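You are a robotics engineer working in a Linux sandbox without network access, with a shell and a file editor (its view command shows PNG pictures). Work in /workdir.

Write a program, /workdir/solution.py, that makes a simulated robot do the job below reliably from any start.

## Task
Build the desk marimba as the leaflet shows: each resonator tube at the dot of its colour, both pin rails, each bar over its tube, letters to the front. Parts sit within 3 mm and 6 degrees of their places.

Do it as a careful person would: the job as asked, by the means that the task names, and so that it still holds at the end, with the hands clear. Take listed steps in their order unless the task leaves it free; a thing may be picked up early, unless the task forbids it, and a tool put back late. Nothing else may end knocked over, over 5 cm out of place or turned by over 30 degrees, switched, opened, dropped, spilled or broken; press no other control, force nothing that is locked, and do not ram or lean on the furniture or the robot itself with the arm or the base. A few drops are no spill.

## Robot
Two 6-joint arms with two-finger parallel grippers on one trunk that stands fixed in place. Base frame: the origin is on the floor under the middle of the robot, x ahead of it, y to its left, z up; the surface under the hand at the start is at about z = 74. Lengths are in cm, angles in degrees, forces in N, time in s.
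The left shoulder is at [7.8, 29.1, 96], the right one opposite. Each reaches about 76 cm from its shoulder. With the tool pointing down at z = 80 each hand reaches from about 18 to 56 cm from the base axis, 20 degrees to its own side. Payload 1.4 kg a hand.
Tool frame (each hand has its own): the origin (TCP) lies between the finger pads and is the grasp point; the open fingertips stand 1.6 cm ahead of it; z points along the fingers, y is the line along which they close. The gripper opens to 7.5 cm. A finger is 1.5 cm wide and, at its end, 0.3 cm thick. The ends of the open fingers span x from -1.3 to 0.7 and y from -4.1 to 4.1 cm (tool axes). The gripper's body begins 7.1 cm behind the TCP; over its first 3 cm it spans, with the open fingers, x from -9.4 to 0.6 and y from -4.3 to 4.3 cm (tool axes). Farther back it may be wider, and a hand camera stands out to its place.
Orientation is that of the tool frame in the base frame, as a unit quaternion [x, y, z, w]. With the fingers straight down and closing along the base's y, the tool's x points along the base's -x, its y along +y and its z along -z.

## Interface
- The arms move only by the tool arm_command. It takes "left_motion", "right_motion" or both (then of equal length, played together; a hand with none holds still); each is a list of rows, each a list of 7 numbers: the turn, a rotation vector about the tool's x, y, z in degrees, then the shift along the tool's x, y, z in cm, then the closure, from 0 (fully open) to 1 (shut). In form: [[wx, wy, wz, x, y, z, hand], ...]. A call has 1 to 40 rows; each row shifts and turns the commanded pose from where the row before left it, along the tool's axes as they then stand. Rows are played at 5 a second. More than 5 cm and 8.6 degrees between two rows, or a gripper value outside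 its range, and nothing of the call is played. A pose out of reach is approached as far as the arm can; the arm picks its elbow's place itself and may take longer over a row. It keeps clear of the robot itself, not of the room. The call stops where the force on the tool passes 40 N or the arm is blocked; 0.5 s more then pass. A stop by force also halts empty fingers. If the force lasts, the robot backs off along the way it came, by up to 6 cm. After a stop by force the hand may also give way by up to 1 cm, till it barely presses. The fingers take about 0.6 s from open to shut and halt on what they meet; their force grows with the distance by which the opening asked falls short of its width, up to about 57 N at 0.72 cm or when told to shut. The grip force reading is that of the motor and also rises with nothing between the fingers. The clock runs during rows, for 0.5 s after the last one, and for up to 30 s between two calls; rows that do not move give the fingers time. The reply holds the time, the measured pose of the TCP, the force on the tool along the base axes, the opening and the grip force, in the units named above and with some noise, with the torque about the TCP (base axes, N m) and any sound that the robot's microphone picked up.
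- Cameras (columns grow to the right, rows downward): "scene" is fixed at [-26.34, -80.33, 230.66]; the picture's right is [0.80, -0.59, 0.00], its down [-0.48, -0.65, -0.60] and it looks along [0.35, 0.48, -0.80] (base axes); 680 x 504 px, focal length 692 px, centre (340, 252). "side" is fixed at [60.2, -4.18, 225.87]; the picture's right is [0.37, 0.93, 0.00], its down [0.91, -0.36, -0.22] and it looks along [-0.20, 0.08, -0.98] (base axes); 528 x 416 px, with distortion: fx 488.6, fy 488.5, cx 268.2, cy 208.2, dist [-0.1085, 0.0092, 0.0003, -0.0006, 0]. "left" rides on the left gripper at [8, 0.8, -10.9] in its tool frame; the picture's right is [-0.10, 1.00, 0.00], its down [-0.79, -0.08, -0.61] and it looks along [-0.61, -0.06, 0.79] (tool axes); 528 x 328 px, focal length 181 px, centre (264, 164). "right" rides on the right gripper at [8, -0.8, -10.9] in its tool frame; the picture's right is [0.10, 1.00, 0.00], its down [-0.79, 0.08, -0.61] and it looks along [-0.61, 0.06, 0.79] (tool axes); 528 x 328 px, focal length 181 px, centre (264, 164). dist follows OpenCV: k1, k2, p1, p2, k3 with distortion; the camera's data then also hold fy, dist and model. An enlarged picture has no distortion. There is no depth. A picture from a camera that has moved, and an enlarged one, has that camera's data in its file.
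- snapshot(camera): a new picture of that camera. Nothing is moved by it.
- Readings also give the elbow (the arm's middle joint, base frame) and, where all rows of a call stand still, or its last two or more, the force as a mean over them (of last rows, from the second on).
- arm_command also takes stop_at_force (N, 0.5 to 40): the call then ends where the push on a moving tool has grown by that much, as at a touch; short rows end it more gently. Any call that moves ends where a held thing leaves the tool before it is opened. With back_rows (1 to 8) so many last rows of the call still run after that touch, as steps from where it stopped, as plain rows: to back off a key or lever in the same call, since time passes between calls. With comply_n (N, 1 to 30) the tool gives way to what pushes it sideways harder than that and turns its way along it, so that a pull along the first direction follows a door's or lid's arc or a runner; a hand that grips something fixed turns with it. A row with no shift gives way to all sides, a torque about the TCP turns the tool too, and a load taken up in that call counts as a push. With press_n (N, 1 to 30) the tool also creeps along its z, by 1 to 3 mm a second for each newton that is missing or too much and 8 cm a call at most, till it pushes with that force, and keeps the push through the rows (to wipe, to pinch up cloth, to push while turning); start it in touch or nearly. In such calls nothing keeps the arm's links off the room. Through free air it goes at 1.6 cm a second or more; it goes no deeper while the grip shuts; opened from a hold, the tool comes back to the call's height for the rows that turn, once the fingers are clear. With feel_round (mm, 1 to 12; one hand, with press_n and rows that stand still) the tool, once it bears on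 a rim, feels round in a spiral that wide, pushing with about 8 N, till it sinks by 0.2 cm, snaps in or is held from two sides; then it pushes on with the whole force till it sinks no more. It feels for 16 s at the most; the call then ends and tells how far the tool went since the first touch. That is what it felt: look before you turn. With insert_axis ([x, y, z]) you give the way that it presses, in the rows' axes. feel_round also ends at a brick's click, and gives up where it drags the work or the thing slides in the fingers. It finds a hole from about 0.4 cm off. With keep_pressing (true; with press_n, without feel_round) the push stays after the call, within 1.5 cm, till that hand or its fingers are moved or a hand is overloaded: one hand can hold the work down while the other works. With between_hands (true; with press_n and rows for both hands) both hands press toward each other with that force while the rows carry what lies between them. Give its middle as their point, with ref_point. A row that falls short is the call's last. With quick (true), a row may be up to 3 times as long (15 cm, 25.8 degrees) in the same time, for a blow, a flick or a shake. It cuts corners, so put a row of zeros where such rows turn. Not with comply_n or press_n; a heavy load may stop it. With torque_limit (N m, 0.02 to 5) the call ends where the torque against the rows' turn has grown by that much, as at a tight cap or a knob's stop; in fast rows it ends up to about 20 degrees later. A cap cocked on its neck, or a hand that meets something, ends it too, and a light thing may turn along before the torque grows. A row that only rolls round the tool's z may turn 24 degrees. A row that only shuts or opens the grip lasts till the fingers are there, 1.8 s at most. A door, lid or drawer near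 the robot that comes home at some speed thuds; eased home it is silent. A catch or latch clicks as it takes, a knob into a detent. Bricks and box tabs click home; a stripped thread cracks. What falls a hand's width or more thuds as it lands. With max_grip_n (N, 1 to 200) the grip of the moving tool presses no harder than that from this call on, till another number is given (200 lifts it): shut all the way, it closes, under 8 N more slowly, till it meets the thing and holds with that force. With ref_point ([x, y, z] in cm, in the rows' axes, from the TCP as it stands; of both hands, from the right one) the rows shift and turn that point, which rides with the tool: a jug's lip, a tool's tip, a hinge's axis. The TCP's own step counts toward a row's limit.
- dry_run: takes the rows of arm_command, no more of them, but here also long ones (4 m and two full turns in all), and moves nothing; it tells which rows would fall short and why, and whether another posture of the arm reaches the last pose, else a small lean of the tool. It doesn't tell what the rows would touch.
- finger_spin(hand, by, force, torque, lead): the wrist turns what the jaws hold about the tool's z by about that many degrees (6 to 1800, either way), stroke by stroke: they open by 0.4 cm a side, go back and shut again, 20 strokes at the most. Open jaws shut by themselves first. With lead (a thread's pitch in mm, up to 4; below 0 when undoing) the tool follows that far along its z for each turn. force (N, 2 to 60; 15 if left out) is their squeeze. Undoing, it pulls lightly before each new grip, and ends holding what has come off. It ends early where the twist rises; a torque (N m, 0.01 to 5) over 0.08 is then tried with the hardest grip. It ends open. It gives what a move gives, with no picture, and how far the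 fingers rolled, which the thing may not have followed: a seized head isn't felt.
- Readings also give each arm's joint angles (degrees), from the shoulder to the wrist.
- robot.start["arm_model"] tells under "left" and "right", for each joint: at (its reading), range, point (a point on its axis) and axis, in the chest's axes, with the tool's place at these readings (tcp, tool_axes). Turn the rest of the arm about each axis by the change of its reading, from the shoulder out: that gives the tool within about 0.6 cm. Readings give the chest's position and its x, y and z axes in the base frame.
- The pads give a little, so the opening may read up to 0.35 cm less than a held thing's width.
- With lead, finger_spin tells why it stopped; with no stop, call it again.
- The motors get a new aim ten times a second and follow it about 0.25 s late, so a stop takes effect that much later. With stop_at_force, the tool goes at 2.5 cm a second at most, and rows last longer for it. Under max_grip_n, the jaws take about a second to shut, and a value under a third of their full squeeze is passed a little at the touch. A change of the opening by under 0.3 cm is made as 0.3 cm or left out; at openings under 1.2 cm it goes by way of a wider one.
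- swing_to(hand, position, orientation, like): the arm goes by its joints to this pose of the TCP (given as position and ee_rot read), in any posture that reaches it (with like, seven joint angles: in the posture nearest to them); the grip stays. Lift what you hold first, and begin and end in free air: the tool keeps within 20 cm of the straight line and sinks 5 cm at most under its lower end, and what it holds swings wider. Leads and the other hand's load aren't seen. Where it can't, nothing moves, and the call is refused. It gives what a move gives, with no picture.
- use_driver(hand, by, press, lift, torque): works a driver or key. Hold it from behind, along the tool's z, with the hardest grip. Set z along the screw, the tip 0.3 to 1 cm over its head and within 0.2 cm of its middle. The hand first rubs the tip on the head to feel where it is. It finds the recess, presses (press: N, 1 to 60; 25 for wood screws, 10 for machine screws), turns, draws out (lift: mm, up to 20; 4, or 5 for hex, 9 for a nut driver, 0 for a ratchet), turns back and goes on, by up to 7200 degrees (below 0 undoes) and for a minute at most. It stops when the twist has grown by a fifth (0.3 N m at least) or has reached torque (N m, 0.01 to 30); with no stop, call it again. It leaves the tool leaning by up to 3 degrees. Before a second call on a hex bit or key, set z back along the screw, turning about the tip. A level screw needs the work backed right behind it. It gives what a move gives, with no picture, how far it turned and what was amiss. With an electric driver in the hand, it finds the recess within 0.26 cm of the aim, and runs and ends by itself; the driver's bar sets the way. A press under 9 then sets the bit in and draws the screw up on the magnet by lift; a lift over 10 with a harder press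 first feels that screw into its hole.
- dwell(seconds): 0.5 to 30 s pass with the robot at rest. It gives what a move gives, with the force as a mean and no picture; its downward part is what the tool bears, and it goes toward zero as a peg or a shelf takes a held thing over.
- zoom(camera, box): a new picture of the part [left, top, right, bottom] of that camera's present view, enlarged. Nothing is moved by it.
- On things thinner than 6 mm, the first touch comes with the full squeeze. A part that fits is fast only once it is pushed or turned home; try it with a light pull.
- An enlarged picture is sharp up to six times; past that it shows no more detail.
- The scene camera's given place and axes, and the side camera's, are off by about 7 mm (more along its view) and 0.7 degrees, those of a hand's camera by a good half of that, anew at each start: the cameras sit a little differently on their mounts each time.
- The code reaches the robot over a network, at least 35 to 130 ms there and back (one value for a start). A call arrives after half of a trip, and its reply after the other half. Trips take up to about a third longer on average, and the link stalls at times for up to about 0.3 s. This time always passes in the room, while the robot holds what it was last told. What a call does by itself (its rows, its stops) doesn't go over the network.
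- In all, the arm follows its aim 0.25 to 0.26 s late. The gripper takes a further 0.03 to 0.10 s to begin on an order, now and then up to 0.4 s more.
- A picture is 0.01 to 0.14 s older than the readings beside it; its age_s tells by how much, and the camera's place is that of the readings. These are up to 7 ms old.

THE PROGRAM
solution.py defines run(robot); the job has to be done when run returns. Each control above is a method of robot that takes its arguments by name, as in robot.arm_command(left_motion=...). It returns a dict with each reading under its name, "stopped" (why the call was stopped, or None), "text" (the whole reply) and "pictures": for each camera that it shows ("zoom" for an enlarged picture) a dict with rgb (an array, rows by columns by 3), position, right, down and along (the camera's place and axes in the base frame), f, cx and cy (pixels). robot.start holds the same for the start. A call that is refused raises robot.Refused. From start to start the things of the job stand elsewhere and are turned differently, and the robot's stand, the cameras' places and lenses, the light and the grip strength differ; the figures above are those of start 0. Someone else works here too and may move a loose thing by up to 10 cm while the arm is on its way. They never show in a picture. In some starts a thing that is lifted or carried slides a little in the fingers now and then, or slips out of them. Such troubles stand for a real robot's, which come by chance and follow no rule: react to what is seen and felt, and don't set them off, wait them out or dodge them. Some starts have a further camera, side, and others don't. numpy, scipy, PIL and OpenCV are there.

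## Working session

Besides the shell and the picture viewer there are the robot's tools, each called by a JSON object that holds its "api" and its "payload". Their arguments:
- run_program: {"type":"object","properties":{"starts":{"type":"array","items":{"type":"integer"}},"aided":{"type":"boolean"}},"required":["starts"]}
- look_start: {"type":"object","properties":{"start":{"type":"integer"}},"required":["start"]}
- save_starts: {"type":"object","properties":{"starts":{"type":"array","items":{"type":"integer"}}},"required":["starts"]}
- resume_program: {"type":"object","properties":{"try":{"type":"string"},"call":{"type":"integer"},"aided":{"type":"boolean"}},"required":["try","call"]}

Start 0 reads:
clock: 0.0
left_position: [28.92, 16.75, 99.12]
left_ee_rot: [0.003, 1.0, -0.003, 0.003]
left_ft_force: [-0.5, 0.2, 0.8]
left_wrist_torque: [0.02, 0.0, 0.01]
left_finger_gap: 7.5
left_grasp_force: 0.0
left_joint angles: [25.8, 6.6, 0.0, 95.1, 77.9, 89.8, 25.4]
left_elbow: [10.5, 27.78, 122.2]
right_position: [27.06, -4.9, 99.11]
right_ee_rot: [-0.005, 1.0, 0.0, 0.004]
right_ft_force: [-0.6, -0.4, 0.1]
right_wrist_torque: [-0.02, -0.05, 0.0]
right_finger_gap: 7.5
right_grasp_force: 0.0
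right_joint angles: [44.8, 18.7, 0.0, 80.1, 80.8, 90.4, 44.2]
right_elbow: [13.41, -22.6, 120.99]
chest position: [0.0, -0.0, 96.0]
chest axes: [[1.0, 0.0, 0.0], [0.0, 1.0, 0.0], [0.0, 0.0, 1.0]]
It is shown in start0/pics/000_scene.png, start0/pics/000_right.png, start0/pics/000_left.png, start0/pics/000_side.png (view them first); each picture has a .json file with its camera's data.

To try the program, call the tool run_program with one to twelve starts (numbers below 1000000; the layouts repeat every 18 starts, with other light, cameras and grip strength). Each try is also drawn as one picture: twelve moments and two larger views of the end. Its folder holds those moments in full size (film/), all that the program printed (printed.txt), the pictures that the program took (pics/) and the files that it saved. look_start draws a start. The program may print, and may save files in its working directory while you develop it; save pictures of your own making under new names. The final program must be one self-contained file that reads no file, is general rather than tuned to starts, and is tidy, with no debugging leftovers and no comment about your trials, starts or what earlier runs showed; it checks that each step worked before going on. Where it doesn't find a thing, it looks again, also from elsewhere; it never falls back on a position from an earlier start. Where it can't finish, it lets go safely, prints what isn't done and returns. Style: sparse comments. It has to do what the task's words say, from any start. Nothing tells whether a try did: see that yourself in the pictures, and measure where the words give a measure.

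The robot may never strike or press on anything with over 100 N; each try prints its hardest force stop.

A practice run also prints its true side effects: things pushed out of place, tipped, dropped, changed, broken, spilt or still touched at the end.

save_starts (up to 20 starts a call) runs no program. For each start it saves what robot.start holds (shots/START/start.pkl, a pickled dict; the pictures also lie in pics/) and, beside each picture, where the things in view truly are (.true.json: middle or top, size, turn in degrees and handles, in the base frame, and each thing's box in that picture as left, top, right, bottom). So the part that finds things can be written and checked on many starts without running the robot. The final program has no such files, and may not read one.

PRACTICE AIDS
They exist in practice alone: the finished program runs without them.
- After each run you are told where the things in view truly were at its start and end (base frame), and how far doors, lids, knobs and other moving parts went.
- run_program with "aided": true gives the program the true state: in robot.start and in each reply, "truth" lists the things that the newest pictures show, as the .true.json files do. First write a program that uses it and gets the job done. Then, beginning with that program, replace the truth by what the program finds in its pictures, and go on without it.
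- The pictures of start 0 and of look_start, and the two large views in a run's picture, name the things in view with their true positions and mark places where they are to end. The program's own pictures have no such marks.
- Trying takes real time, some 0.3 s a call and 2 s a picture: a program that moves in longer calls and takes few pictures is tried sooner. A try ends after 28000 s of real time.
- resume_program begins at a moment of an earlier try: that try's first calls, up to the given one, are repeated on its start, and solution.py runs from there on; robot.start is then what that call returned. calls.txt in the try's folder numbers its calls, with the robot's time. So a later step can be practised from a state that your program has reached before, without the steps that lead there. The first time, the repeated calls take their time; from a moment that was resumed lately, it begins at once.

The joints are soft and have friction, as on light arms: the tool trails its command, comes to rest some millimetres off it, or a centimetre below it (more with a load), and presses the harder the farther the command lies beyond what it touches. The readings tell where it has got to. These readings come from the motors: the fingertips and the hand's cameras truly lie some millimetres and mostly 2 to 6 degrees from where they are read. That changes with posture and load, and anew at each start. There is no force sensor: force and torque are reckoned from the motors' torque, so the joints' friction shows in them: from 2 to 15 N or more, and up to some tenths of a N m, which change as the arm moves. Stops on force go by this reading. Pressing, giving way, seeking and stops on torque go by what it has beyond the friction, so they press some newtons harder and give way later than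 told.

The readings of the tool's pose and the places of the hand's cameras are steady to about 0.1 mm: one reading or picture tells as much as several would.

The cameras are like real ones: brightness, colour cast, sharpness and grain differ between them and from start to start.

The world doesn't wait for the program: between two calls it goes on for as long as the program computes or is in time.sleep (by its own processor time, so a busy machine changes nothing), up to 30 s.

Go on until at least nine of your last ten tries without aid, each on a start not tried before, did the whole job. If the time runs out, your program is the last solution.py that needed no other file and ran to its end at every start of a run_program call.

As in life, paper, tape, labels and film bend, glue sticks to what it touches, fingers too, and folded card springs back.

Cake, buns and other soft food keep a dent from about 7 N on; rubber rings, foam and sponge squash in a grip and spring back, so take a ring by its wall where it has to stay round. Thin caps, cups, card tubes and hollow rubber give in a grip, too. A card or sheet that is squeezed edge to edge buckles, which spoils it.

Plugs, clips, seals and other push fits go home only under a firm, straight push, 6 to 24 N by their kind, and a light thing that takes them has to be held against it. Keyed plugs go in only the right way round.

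```bash
cd /workdir; ls -laR . | head -50; cat start0/pics/*.json; nproc; free -g; python3 -c "import cv2, scipy, numpy; print(cv2.__version__, scipy.__version__, numpy.__version__)"; python3 --version
```

```text
.:
total 16
drwxr-xr-x  4 agent agent 4096 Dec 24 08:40 .
drwxr-xr-x 22 root  root  4096 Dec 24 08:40 ..
drwxr-xr-x  2 agent agent 4096 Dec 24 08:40 pics
drwxr-xr-x  3 agent agent 4096 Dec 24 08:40 start0

./pics:
total 8
drwxr-xr-x 2 agent agent 4096 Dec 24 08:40 .
drwxr-xr-x 4 agent agent 4096 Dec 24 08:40 ..

./start0:
total 12
drwxr-xr-x 3 agent agent 4096 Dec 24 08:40 .
drwxr-xr-x 4 agent agent 4096 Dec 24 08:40 ..
drwxr-xr-x 2 agent agent 4096 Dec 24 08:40 pics

./start0/pics:
total 1380
drwxr-xr-x 2 agent agent   4096 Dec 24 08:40 .
drwxr-xr-x 3 agent agent   4096 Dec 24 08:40 ..
-rw-r--r-- 1 agent agent    197 Jan  1  1970 000_left.json
-rw-r--r-- 1 agent agent 277669 Jan  1  1970 000_left.png
-rw-r--r-- 1 agent agent    197 Jan  1  1970 000_right.json
-rw-r--r-- 1 agent agent 254659 Jan  1  1970 000_right.png
-rw-r--r-- 1 agent agent    198 Jan  1  1970 000_scene.json
-rw-r--r-- 1 agent agent 486038 Jan  1  1970 000_scene.png
-rw-r--r-- 1 agent agent    272 Jan  1  1970 000_side.json
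-rw-r--r-- 1 agent agent 362369 Jan  1  1970 000_side.png
{"position": [20.82, 17.74, 109.98], "right": [0.1067, 0.9942, -0.0069], "down": [0.7828, -0.0798, 0.6171], "along": [0.613, -0.0712, -0.7869], "f": 181.3, "cx": 264.0, "cy": 164.0, "age_s": 0.026}{"position": [18.87, -5.78, 109.95], "right": [-0.1074, 0.9942, -0.0023], "down": [0.7804, 0.0857, 0.6193], "along": [0.6159, 0.0648, -0.7851], "f": 181.3, "cx": 264.0, "cy": 164.0, "age_s": 0.036}{"position": [-26.34, -80.33, 230.66], "right": [0.8049, -0.5934, 0.0], "down": [-0.4768, -0.6467, -0.5953], "along": [0.3533, 0.4791, -0.8035], "f": 692.4, "cx": 340.0, "cy": 252.0, "age_s": 0.089}{"position": [60.2, -4.18, 225.87], "right": [0.3712, 0.9286, 0.0], "down": [0.9064, -0.3623, -0.217], "along": [-0.2015, 0.0805, -0.9762], "f": 488.6, "cx": 268.2, "cy": 208.2, "fy": 488.5, "dist": [-0.1085, 0.0092, 0.0003, -0.0006, 0], "model": "radial", "age_s": 0.072}2
               total        used        free      shared  buff/cache   available
Mem:               3           0           3           0           0           3
Swap:              0           0           0
4.12.0 1.16.1 2.3.5
Python 3.13.15
```

View /workdir/start0/pics/000_scene.png

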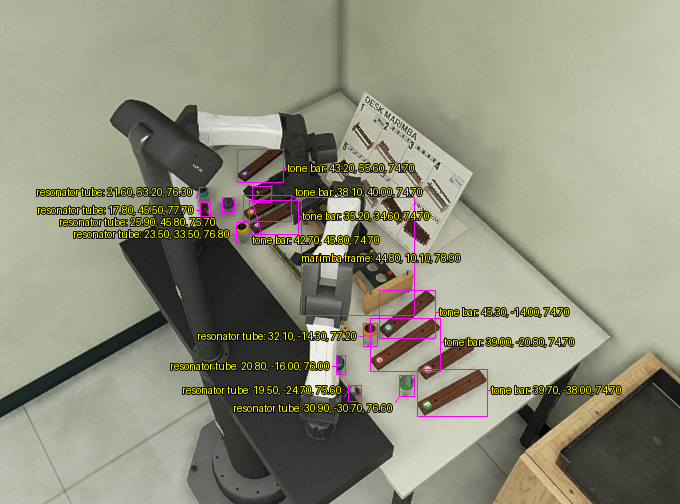

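View /workdir/start0/pics/000_right.png

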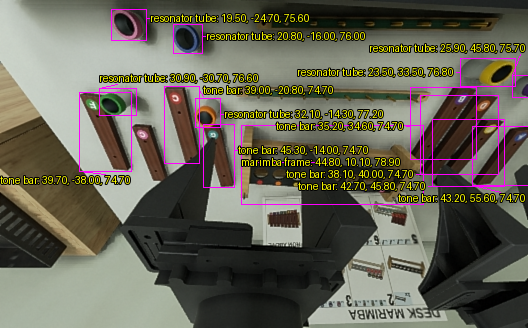

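View /workdir/start0/pics/000_left.png

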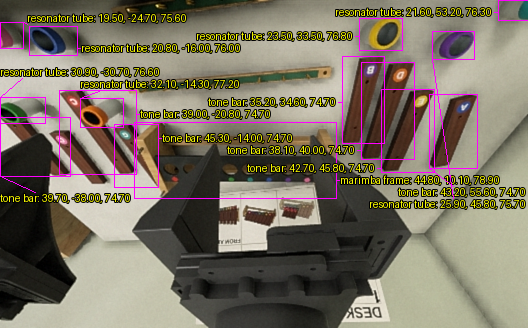

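View /workdir/start0/pics/000_side.png

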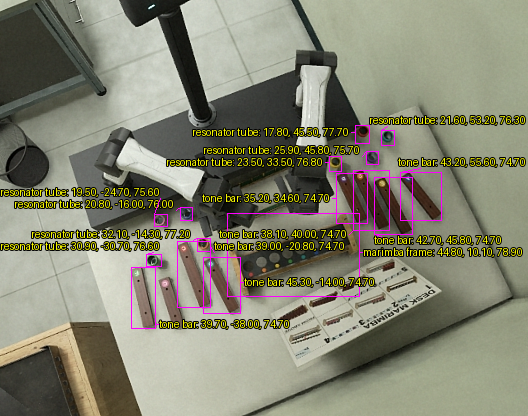

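{"api": "save_starts", "payload": {"starts": [0,1,2,3,4,5,6,7,8,9,10,11,12,13,14,15,16,17]}}

```text
shots/0: start.pkl, pics/000_scene.true.json, pics/000_right.true.json, pics/000_left.true.json, pics/000_side.true.json
shots/1: start.pkl, pics/000_scene.true.json, pics/000_right.true.json, pics/000_left.true.json, pics/000_side.true.json
shots/2: start.pkl, pics/000_scene.true.json, pics/000_right.true.json, pics/000_left.true.json, pics/000_side.true.json
shots/3: start.pkl, pics/000_scene.true.json, pics/000_right.true.json, pics/000_left.true.json, pics/000_side.true.json
shots/4: start.pkl, pics/000_scene.true.json, pics/000_right.true.json, pics/000_left.true.json, pics/000_side.true.json
shots/5: start.pkl, pics/000_scene.true.json, pics/000_right.true.json, pics/000_left.true.json, pics/000_side.true.json
shots/6: start.pkl, pics/000_scene.true.json, pics/000_right.true.json, pics/000_left.true.json, pics/000_side.true.json
shots/7: start.pkl, pics/000_scene.true.json, pics/000_right.true.json, pics/000_left.true.json, pics/000_side.true.json
shots/8: start.pkl, pics/000_scene.true.json, pics/000_right.true.json, pics/000_left.true.json, pics/000_side.true.json
shots/9: start.pkl, pics/000_scene.true.json, pics/000_right.true.json, pics/000_left.true.json, pics/000_side.true.json
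shots/10: start.pkl, pics/000_scene.true.json, pics/000_right.true.json, pics/000_left.true.json, pics/000_side.true.json
shots/11: start.pkl, pics/000_scene.true.json, pics/000_right.true.json, pics/000_left.true.json, pics/000_side.true.json
shots/12: start.pkl, pics/000_scene.true.json, pics/000_right.true.json, pics/000_left.true.json, pics/000_side.true.json
shots/13: start.pkl, pics/000_scene.true.json, pics/000_right.true.json, pics/000_left.true.json, pics/000_side.true.json
shots/14: start.pkl, pics/000_scene.true.json, pics/000_right.true.json, pics/000_left.true.json, pics/000_side.true.json
shots/15: start.pkl, pics/000_scene.true.json, pics/000_right.true.json, pics/000_left.true.json, pics/000_side.true.json
shots/16: start.pkl, pics/000_scene.true.json, pics/000_right.true.json, pics/000_left.true.json, pics/000_side.true.json
shots/17: start.pkl, pics/000_scene.true.json, pics/000_right.true.json, pics/000_left.true.json, pics/000_side.true.json
```

```bash
cd /workdir; ls -R shots | head -40; cat shots/0/pics/*scene*.true.json
```

```text
shots:
0
1
10
11
12
13
14
15
16
17
2
3
4
5
6
7
8
9

shots/0:
pics
start.pkl

shots/0/pics:
000_left.json
000_left.png
000_left.true.json
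000_right.json
000_right.png
000_right.true.json
000_scene.json
000_scene.png
000_scene.true.json
000_side.json
000_side.png
000_side.true.json

shots/1:
pics
{"time_s": 0.0, "things": [{"name": "marimba frame", "centre": [44.8, 10.1, 78.9], "size": [37.0, 15.2, 9.8], "yaw": 86.0, "tilt": 0, "foot_top_z": [74.0, 83.8], "box": [301, 197, 414, 315]}, {"name": "resonator tube", "centre": [17.8, 45.5, 77.7], "size": [3.6, 3.6, 7.4], "yaw": -97.0, "tilt": 0, "foot_top_z": [74.0, 81.3], "box": [200, 201, 210, 216]}, {"name": "tone bar", "centre": [39.0, -20.8, 74.7], "size": [3.4, 20.5, 1.5], "yaw": -90.0, "tilt": 0, "foot_top_z": [74.0, 75.5], "box": [370, 318, 440, 371]}, {"name": "resonator tube", "centre": [32.1, -14.3, 77.2], "size": [3.6, 3.6, 6.5], "yaw": -78.0, "tilt": 0, "foot_top_z": [74.0, 80.5], "box": [363, 323, 377, 346]}, {"name": "tone bar", "centre": [38.1, 40.0, 74.7], "size": [3.4, 19.8, 1.5], "yaw": -89.0, "tilt": 0, "foot_top_z": [74.0, 75.5], "box": [243, 195, 291, 221]}, {"name": "resonator tube", "centre": [23.5, 33.5, 76.8], "size": [3.6, 3.6, 5.7], "yaw": -90.0, "tilt": 0, "foot_top_z": [74.0, 79.7], "box": [236, 222, 249, 243]}, {"name": "tone bar", "centre": [42.7, 45.8, 74.7], "size": [3.4, 19.1, 1.5], "yaw": -88.0, "tilt": 0, "foot_top_z": [74.0, 75.5], "box": [252, 186, 271, 202]}, {"name": "resonator tube", "centre": [30.9, -30.7, 76.6], "size": [3.6, 3.6, 5.3], "yaw": -103.0, "tilt": 0, "foot_top_z": [74.0, 79.3], "box": [399, 375, 414, 396]}, {"name": "tone bar", "centre": [39.7, -38.0, 74.7], "size": [3.4, 18.4, 1.5], "yaw": -97.0, "tilt": 0, "foot_top_z": [74.0, 75.5], "box": [417, 369, 487, 416]}, {"name": "resonator tube", "centre": [21.6, 53.2, 76.3], "size": [3.6, 3.6, 4.6], "yaw": -123.0, "tilt": 0, "foot_top_z": [74.0, 78.6], "box": [199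, 187, 209, 202]}, {"name": "tone bar", "centre": [45.3, -14.0, 74.7], "size": [3.4, 17.7, 1.5], "yaw": -84.0, "tilt": 0, "foot_top_z": [74.0, 75.5], "box": [379, 290, 435, 338]}, {"name": "resonator tube", "centre": [20.8, -16.0, 76.0], "size": [3.6, 3.6, 4.0], "yaw": -78.0, "tilt": 0, "foot_top_z": [74.0, 78.0], "box": [336, 355, 345, 374]}, {"name": "tone bar", "centre": [43.2, 55.6, 74.7], "size": [3.4, 17.0, 1.5], "yaw": -77.0, "tilt": 0, "foot_top_z": [74.0, 75.5], "box": [237, 149, 283, 182]}, {"name": "resonator tube", "centre": [25.9, 45.8, 75.7], "size": [3.6, 3.6, 3.5], "yaw": -69.0, "tilt": 0, "foot_top_z": [74.0, 77.5], "box": [222, 197, 234, 212]}, {"name": "tone bar", "centre": [35.2, 34.6, 74.7], "size": [3.4, 16.3, 1.5], "yaw": -90.0, "tilt": 0, "foot_top_z": [74.0, 75.5], "box": [249, 200, 298, 234]}, {"name": "resonator tube", "centre": [19.5, -24.7, 75.6], "size": [3.6, 3.6, 3.3], "yaw": -95.0, "tilt": 0, "foot_top_z": [74.0, 77.3], "box": [348, 385, 361, 401]}]}
```

```bash
cd /workdir; python3 -c "
import pickle, json
d=pickle.load(open('shots/0/start.pkl','rb'))
for k,v in d.items():
    if k=='pictures':
        for c,p in v.items(): print(c,{a:(b if a!='rgb' else b.shape) for a,b in p.items()})
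    else: print(k,v)
for c in ['side','left','right']:
    print(c)
    for t in json.load(open(f'shots/0/pics/000_{c}.true.json'))['things']: print(t)
"
python3 -c "
from PIL import Image
import os
for k in range(2):
  W=Image.new('RGB',(680*3,504*3))
  for i in range(9):
    W.paste(Image.open(f'/workdir/shots/{i+9*k}/pics/000_scene.png'),(680*(i%3),504*(i//3)))
  W.save(f'/tmp/m{k}.png')
"
```

```text
stopped None
text clock: 0.0
left_position: [28.92, 16.75, 99.12]
left_ee_rot: [0.003, 1.0, -0.003, 0.003]
left_ft_force: [-0.5, 0.2, 0.8]
left_wrist_torque: [0.02, 0.0, 0.01]
left_finger_gap: 7.5
left_grasp_force: 0.0
left_joint angles: [25.8, 6.6, 0.0, 95.1, 77.9, 89.8, 25.4]
left_elbow: [10.5, 27.78, 122.2]
right_position: [27.06, -4.9, 99.11]
right_ee_rot: [-0.005, 1.0, 0.0, 0.004]
right_ft_force: [-0.6, -0.4, 0.1]
right_wrist_torque: [-0.02, -0.05, 0.0]
right_finger_gap: 7.5
right_grasp_force: 0.0
right_joint angles: [44.8, 18.7, 0.0, 80.1, 80.8, 90.4, 44.2]
right_elbow: [13.41, -22.6, 120.99]
chest position: [0.0, -0.0, 96.0]
chest axes: [[1.0, 0.0, 0.0], [0.0, 1.0, 0.0], [0.0, 0.0, 1.0]]
clock 0.0
left_position [28.92, 16.75, 99.12]
left_ee_rot [0.003, 1.0, -0.003, 0.003]
left_ft_force [-0.5, 0.2, 0.8]
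left_wrist_torque [0.02, 0.0, 0.01]
left_finger_gap 7.5
left_grasp_force 0.0
left_joint angles [25.8, 6.6, 0.0, 95.1, 77.9, 89.8, 25.4]
left_elbow [10.5, 27.78, 122.2]
right_position [27.06, -4.9, 99.11]
right_ee_rot [-0.005, 1.0, 0.0, 0.004]
right_ft_force [-0.6, -0.4, 0.1]
right_wrist_torque [-0.02, -0.05, 0.0]
right_finger_gap 7.5
right_grasp_force 0.0
right_joint angles [44.8, 18.7, 0.0, 80.1, 80.8, 90.4, 44.2]
right_elbow [13.41, -22.6, 120.99]
chest position [0.0, -0.0, 96.0]
chest axes [[1.0, 0.0, 0.0], [0.0, 1.0, 0.0], [0.0, 0.0, 1.0]]
scene {'position': array([-26.34, -80.33, 230.66]), 'right': array([ 0.8049, -0.5934,  0.    ]), 'down': array([-0.4768, -0.6467, -0.5953]), 'along': array([ 0.3533,  0.4791, -0.8035]), 'f': 692.4, 'cx': 340.0, 'cy': 252.0, 'age_s': 0.089, 'rgb': (504, 680, 3)}
right {'position': array([ 18.87,  -5.78, 109.95]), 'right': array([-0.1074,  0.9942, -0.0023]), 'down': array([0.7804, 0.0857, 0.6193]), 'along': array([ 0.6159,  0.0648, -0.7851]), 'f': 181.3, 'cx': 264.0, 'cy': 164.0, 'age_s': 0.036, 'rgb': (328, 528, 3)}
left {'position': array([ 20.82,  17.74, 109.98]), 'right': array([ 0.1067,  0.9942, -0.0069]), 'down': array([ 0.7828, -0.0798,  0.6171]), 'along': array([ 0.613 , -0.0712, -0.7869]), 'f': 181.3, 'cx': 264.0, 'cy': 164.0, 'age_s': 0.026, 'rgb': (328, 528, 3)}
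side {'position': array([ 60.2 ,  -4.18, 225.87]), 'right': array([0.3712, 0.9286, 0.    ]), 'down': array([ 0.9064, -0.3623, -0.217 ]), 'along': array([-0.2015,  0.0805, -0.9762]), 'f': 488.6, 'cx': 268.2, 'cy': 208.2, 'fy': 488.5, 'dist': array([-0.1085,  0.0092,  0.0003, -0.0006,  0.    ]), 'model': 'radial', 'age_s': 0.072, 'rgb': (416, 528, 3)}
arm_model {'left': {'at': [25.82, 6.56, 0.0, 95.09, 77.95, 89.82, 25.37], 'range': [[-148.0, 173.0], [-88.0, 118.0], [0.0, 0.0], [2.0, 175.0], [-88.0, 88.0], [2.0, 178.0], [-118.0, 118.0]], 'point': [[6.0, 30.0, -4.09], [7.8, 29.13, 0.0], [7.8, 29.13, 0.0], [10.51, 27.81, 26.23], [33.21, 16.83, 27.16], [36.81, 15.09, 19.79], [33.27, 16.79, 16.23]], 'axis': [[0.0, 0.0, -1.0], [0.4355, 0.9002, 0.0], [0.0, 0.0, 0.0], [0.4355, 0.9002, 0.0], [0.4355, 0.9002, 0.0], [0.9002, -0.4355, 0.0071], [-0.005, 0.0059, 1.0]], 'slides': [False, False, False, False, False, False, False], 'tcp': [28.94, 16.75, 3.11], 'tool_axes': [[-1.0, 0.0078, -0.0051], [0.0078, 1.0, -0.0059], [0.005, -0.0059, -1.0]]}, 'right': {'at': [44.81, 18.75, 0.0, 80.05, 80.83, 90.36, 44.17], 'range': [[-148.0, 173.0], [-88.0, 118.0], [0.0, 0.0], [2.0, 175.0], [-88.0, 88.0], [2.0, 178.0], [-118.0, 118.0]], 'point': [[6.0, -30.0, -4.09], [7.42, -28.59, 0.0], [7.42, -28.59, 0.0], [13.44, -22.61, 25.0], [31.26, -4.9, 27.18], [34.1, -2.08, 19.81], [31.33, -4.87, 16.25]], 'axis': [[0.0, 0.0, 1.0], [-0.7048, 0.7094, 0.0], [0.0, 0.0, 0.0], [-0.7048, 0.7094, 0.0], [-0.7048, 0.7094, 0.0], [-0.7094, -0.7048, -0.0065], [0.009, 0.0001, -1.0]], 'slides': [False, False, False, False, False, False, False], 'tcp': [27.05, -4.91, 3.11], 'tool_axes': [[-0.9999, -0.0112, -0.009], [-0.0112, 0.9999, 0.0], [0.009, 0.0001, -1.0]]}}
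side
{'name': 'marimba frame', 'centre': [44.8, 10.1, 78.9], 'size': [37.0, 15.2, 9.8], 'yaw': 86.0, 'tilt': 0, 'foot_top_z': [74.0, 83.8], 'box': [227, 213, 359, 296]}
{'name': 'resonator tube', 'centre': [17.8, 45.5, 77.7], 'size': [3.6, 3.6, 7.4], 'yaw': -97.0, 'tilt': 0, 'foot_top_z': [74.0, 81.3], 'box': [355, 125, 369, 143]}
{'name': 'tone bar', 'centre': [39.0, -20.8, 74.7], 'size': [3.4, 20.5, 1.5], 'yaw': -90.0, 'tilt': 0, 'foot_top_z': [74.0, 75.5], 'box': [177, 241, 210, 307]}
{'name': 'resonator tube', 'centre': [32.1, -14.3, 77.2], 'size': [3.6, 3.6, 6.5], 'yaw': -78.0, 'tilt': 0, 'foot_top_z': [74.0, 80.5], 'box': [197, 238, 210, 251]}
{'name': 'tone bar', 'centre': [38.1, 40.0, 74.7], 'size': [3.4, 19.8, 1.5], 'yaw': -89.0, 'tilt': 0, 'foot_top_z': [74.0, 75.5], 'box': [353, 170, 389, 230]}
{'name': 'resonator tube', 'centre': [23.5, 33.5, 76.8], 'size': [3.6, 3.6, 5.7], 'yaw': -90.0, 'tilt': 0, 'foot_top_z': [74.0, 79.7], 'box': [329, 156, 341, 171]}
{'name': 'tone bar', 'centre': [42.7, 45.8, 74.7], 'size': [3.4, 19.1, 1.5], 'yaw': -88.0, 'tilt': 0, 'foot_top_z': [74.0, 75.5], 'box': [374, 177, 412, 234]}
{'name': 'resonator tube', 'centre': [30.9, -30.7, 76.6], 'size': [3.6, 3.6, 5.3], 'yaw': -103.0, 'tilt': 0, 'foot_top_z': [74.0, 79.3], 'box': [146, 254, 161, 266]}
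{'name': 'tone bar', 'centre': [39.7, -38.0, 74.7], 'size': [3.4, 18.4, 1.5], 'yaw': -97.0, 'tilt': 0, 'foot_top_z': [74.0, 75.5], 'box': [131, 267, 155, 328]}
{'name': 'resonator tube', 'centre': [21.6, 53.2, 76.3], 'size': [3.6, 3.6, 4.6], 'yaw': -123.0, 'tilt': 0, 'foot_top_z': [74.0, 78.6], 'box': [381, 130, 394, 145]}
{'name': 'tone bar', 'centre': [45.3, -14.0, 74.7], 'size': [3.4, 17.7, 1.5], 'yaw': -84.0, 'tilt': 0, 'foot_top_z': [74.0, 75.5], 'box': [203, 257, 240, 313]}
{'name': 'resonator tube', 'centre': [20.8, -16.0, 76.0], 'size': [3.6, 3.6, 4.0], 'yaw': -78.0, 'tilt': 0, 'foot_top_z': [74.0, 78.0], 'box': [180, 207, 192, 220]}
{'name': 'tone bar', 'centre': [43.2, 55.6, 74.7], 'size': [3.4, 17.0, 1.5], 'yaw': -77.0, 'tilt': 0, 'foot_top_z': [74.0, 75.5], 'box': [400, 172, 441, 220]}
{'name': 'resonator tube', 'centre': [25.9, 45.8, 75.7], 'size': [3.6, 3.6, 3.5], 'yaw': -69.0, 'tilt': 0, 'foot_top_z': [74.0, 77.5], 'box': [366, 151, 378, 164]}
{'name': 'tone bar', 'centre': [35.2, 34.6, 74.7], 'size': [3.4, 16.3, 1.5], 'yaw': -90.0, 'tilt': 0, 'foot_top_z': [74.0, 75.5], 'box': [336, 173, 367, 223]}
{'name': 'resonator tube', 'centre': [19.5, -24.7, 75.6], 'size': [3.6, 3.6, 3.3], 'yaw': -95.0, 'tilt': 0, 'foot_top_z': [74.0, 77.3], 'box': [154, 214, 167, 226]}
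left
{'name': 'marimba frame', 'centre': [44.8, 10.1, 78.9], 'size': [37.0, 15.2, 9.8], 'yaw': 86.0, 'tilt': 0, 'foot_top_z': [74.0, 83.8], 'box': [134, 122, 336, 198]}
{'name': 'resonator tube', 'centre': [17.8, 45.5, 77.7], 'size': [3.6, 3.6, 7.4], 'yaw': -97.0, 'tilt': 0, 'foot_top_z': [74.0, 81.3]}
{'name': 'tone bar', 'centre': [39.0, -20.8, 74.7], 'size': [3.4, 20.5, 1.5], 'yaw': -90.0, 'tilt': 0, 'foot_top_z': [74.0, 75.5], 'box': [59, 90, 136, 174]}
{'name': 'resonator tube', 'centre': [32.1, -14.3, 77.2], 'size': [3.6, 3.6, 6.5], 'yaw': -78.0, 'tilt': 0, 'foot_top_z': [74.0, 80.5], 'box': [80, 98, 123, 127]}
{'name': 'tone bar', 'centre': [38.1, 40.0, 74.7], 'size': [3.4, 19.8, 1.5], 'yaw': -89.0, 'tilt': 0, 'foot_top_z': [74.0, 75.5], 'box': [361, 62, 414, 159]}
{'name': 'resonator tube', 'centre': [23.5, 33.5, 76.8], 'size': [3.6, 3.6, 5.7], 'yaw': -90.0, 'tilt': 0, 'foot_top_z': [74.0, 79.7], 'box': [359, 18, 402, 50]}
{'name': 'tone bar', 'centre': [42.7, 45.8, 74.7], 'size': [3.4, 19.1, 1.5], 'yaw': -88.0, 'tilt': 0, 'foot_top_z': [74.0, 75.5], 'box': [381, 89, 434, 172]}
{'name': 'resonator tube', 'centre': [30.9, -30.7, 76.6], 'size': [3.6, 3.6, 5.3], 'yaw': -103.0, 'tilt': 0, 'foot_top_z': [74.0, 79.3], 'box': [0, 97, 45, 123]}
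{'name': 'tone bar', 'centre': [39.7, -38.0, 74.7], 'size': [3.4, 18.4, 1.5], 'yaw': -97.0, 'tilt': 0, 'foot_top_z': [74.0, 75.5], 'box': [0, 117, 70, 176]}
{'name': 'resonator tube', 'centre': [21.6, 53.2, 76.3], 'size': [3.6, 3.6, 4.6], 'yaw': -123.0, 'tilt': 0, 'foot_top_z': [74.0, 78.6], 'box': [498, 0, 528, 20]}
{'name': 'tone bar', 'centre': [45.3, -14.0, 74.7], 'size': [3.4, 17.7, 1.5], 'yaw': -84.0, 'tilt': 0, 'foot_top_z': [74.0, 75.5], 'box': [114, 124, 158, 187]}
{'name': 'resonator tube', 'centre': [20.8, -16.0, 76.0], 'size': [3.6, 3.6, 4.0], 'yaw': -78.0, 'tilt': 0, 'foot_top_z': [74.0, 78.0], 'box': [29, 26, 77, 55]}
{'name': 'tone bar', 'centre': [43.2, 55.6, 74.7], 'size': [3.4, 17.0, 1.5], 'yaw': -77.0, 'tilt': 0, 'foot_top_z': [74.0, 75.5], 'box': [429, 94, 477, 168]}
{'name': 'resonator tube', 'centre': [25.9, 45.8, 75.7], 'size': [3.6, 3.6, 3.5], 'yaw': -69.0, 'tilt': 0, 'foot_top_z': [74.0, 77.5], 'box': [432, 31, 474, 59]}
{'name': 'tone bar', 'centre': [35.2, 34.6, 74.7], 'size': [3.4, 16.3, 1.5], 'yaw': -90.0, 'tilt': 0, 'foot_top_z': [74.0, 75.5], 'box': [342, 56, 384, 143]}
{'name': 'resonator tube', 'centre': [19.5, -24.7, 75.6], 'size': [3.6, 3.6, 3.3], 'yaw': -95.0, 'tilt': 0, 'foot_top_z': [74.0, 77.3], 'box': [0, 22, 23, 48]}
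right
{'name': 'marimba frame', 'centre': [44.8, 10.1, 78.9], 'size': [37.0, 15.2, 9.8], 'yaw': 86.0, 'tilt': 0, 'foot_top_z': [74.0, 83.8], 'box': [241, 125, 423, 204]}
{'name': 'resonator tube', 'centre': [17.8, 45.5, 77.7], 'size': [3.6, 3.6, 7.4], 'yaw': -97.0, 'tilt': 0, 'foot_top_z': [74.0, 81.3]}
{'name': 'tone bar', 'centre': [39.0, -20.8, 74.7], 'size': [3.4, 20.5, 1.5], 'yaw': -90.0, 'tilt': 0, 'foot_top_z': [74.0, 75.5], 'box': [164, 86, 199, 163]}
{'name': 'resonator tube', 'centre': [32.1, -14.3, 77.2], 'size': [3.6, 3.6, 6.5], 'yaw': -78.0, 'tilt': 0, 'foot_top_z': [74.0, 80.5], 'box': [195, 98, 220, 127]}
{'name': 'tone bar', 'centre': [38.1, 40.0, 74.7], 'size': [3.4, 19.8, 1.5], 'yaw': -89.0, 'tilt': 0, 'foot_top_z': [74.0, 75.5], 'box': [420, 95, 498, 174]}
{'name': 'resonator tube', 'centre': [23.5, 33.5, 76.8], 'size': [3.6, 3.6, 5.7], 'yaw': -90.0, 'tilt': 0, 'foot_top_z': [74.0, 79.7], 'box': [460, 58, 515, 86]}
{'name': 'tone bar', 'centre': [42.7, 45.8, 74.7], 'size': [3.4, 19.1, 1.5], 'yaw': -88.0, 'tilt': 0, 'foot_top_z': [74.0, 75.5], 'box': [432, 119, 504, 186]}
{'name': 'resonator tube', 'centre': [30.9, -30.7, 76.6], 'size': [3.6, 3.6, 5.3], 'yaw': -103.0, 'tilt': 0, 'foot_top_z': [74.0, 79.3], 'box': [99, 88, 136, 115]}
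{'name': 'tone bar', 'centre': [39.7, -38.0, 74.7], 'size': [3.4, 18.4, 1.5], 'yaw': -97.0, 'tilt': 0, 'foot_top_z': [74.0, 75.5], 'box': [79, 92, 131, 171]}
{'name': 'resonator tube', 'centre': [21.6, 53.2, 76.3], 'size': [3.6, 3.6, 4.6], 'yaw': -123.0, 'tilt': 0, 'foot_top_z': [74.0, 78.6]}
{'name': 'tone bar', 'centre': [45.3, -14.0, 74.7], 'size': [3.4, 17.7, 1.5], 'yaw': -84.0, 'tilt': 0, 'foot_top_z': [74.0, 75.5], 'box': [203, 124, 234, 187]}
{'name': 'resonator tube', 'centre': [20.8, -16.0, 76.0], 'size': [3.6, 3.6, 4.0], 'yaw': -78.0, 'tilt': 0, 'foot_top_z': [74.0, 78.0], 'box': [173, 24, 202, 53]}
{'name': 'tone bar', 'centre': [43.2, 55.6, 74.7], 'size': [3.4, 17.0, 1.5], 'yaw': -77.0, 'tilt': 0, 'foot_top_z': [74.0, 75.5], 'box': [472, 126, 528, 185]}
{'name': 'resonator tube', 'centre': [25.9, 45.8, 75.7], 'size': [3.6, 3.6, 3.5], 'yaw': -69.0, 'tilt': 0, 'foot_top_z': [74.0, 77.5], 'box': [512, 75, 528, 97]}
{'name': 'tone bar', 'centre': [35.2, 34.6, 74.7], 'size': [3.4, 16.3, 1.5], 'yaw': -90.0, 'tilt': 0, 'foot_top_z': [74.0, 75.5], 'box': [410, 87, 476, 159]}
{'name': 'resonator tube', 'centre': [19.5, -24.7, 75.6], 'size': [3.6, 3.6, 3.3], 'yaw': -95.0, 'tilt': 0, 'foot_top_z': [74.0, 77.3], 'box': [111, 9, 146, 40]}
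```

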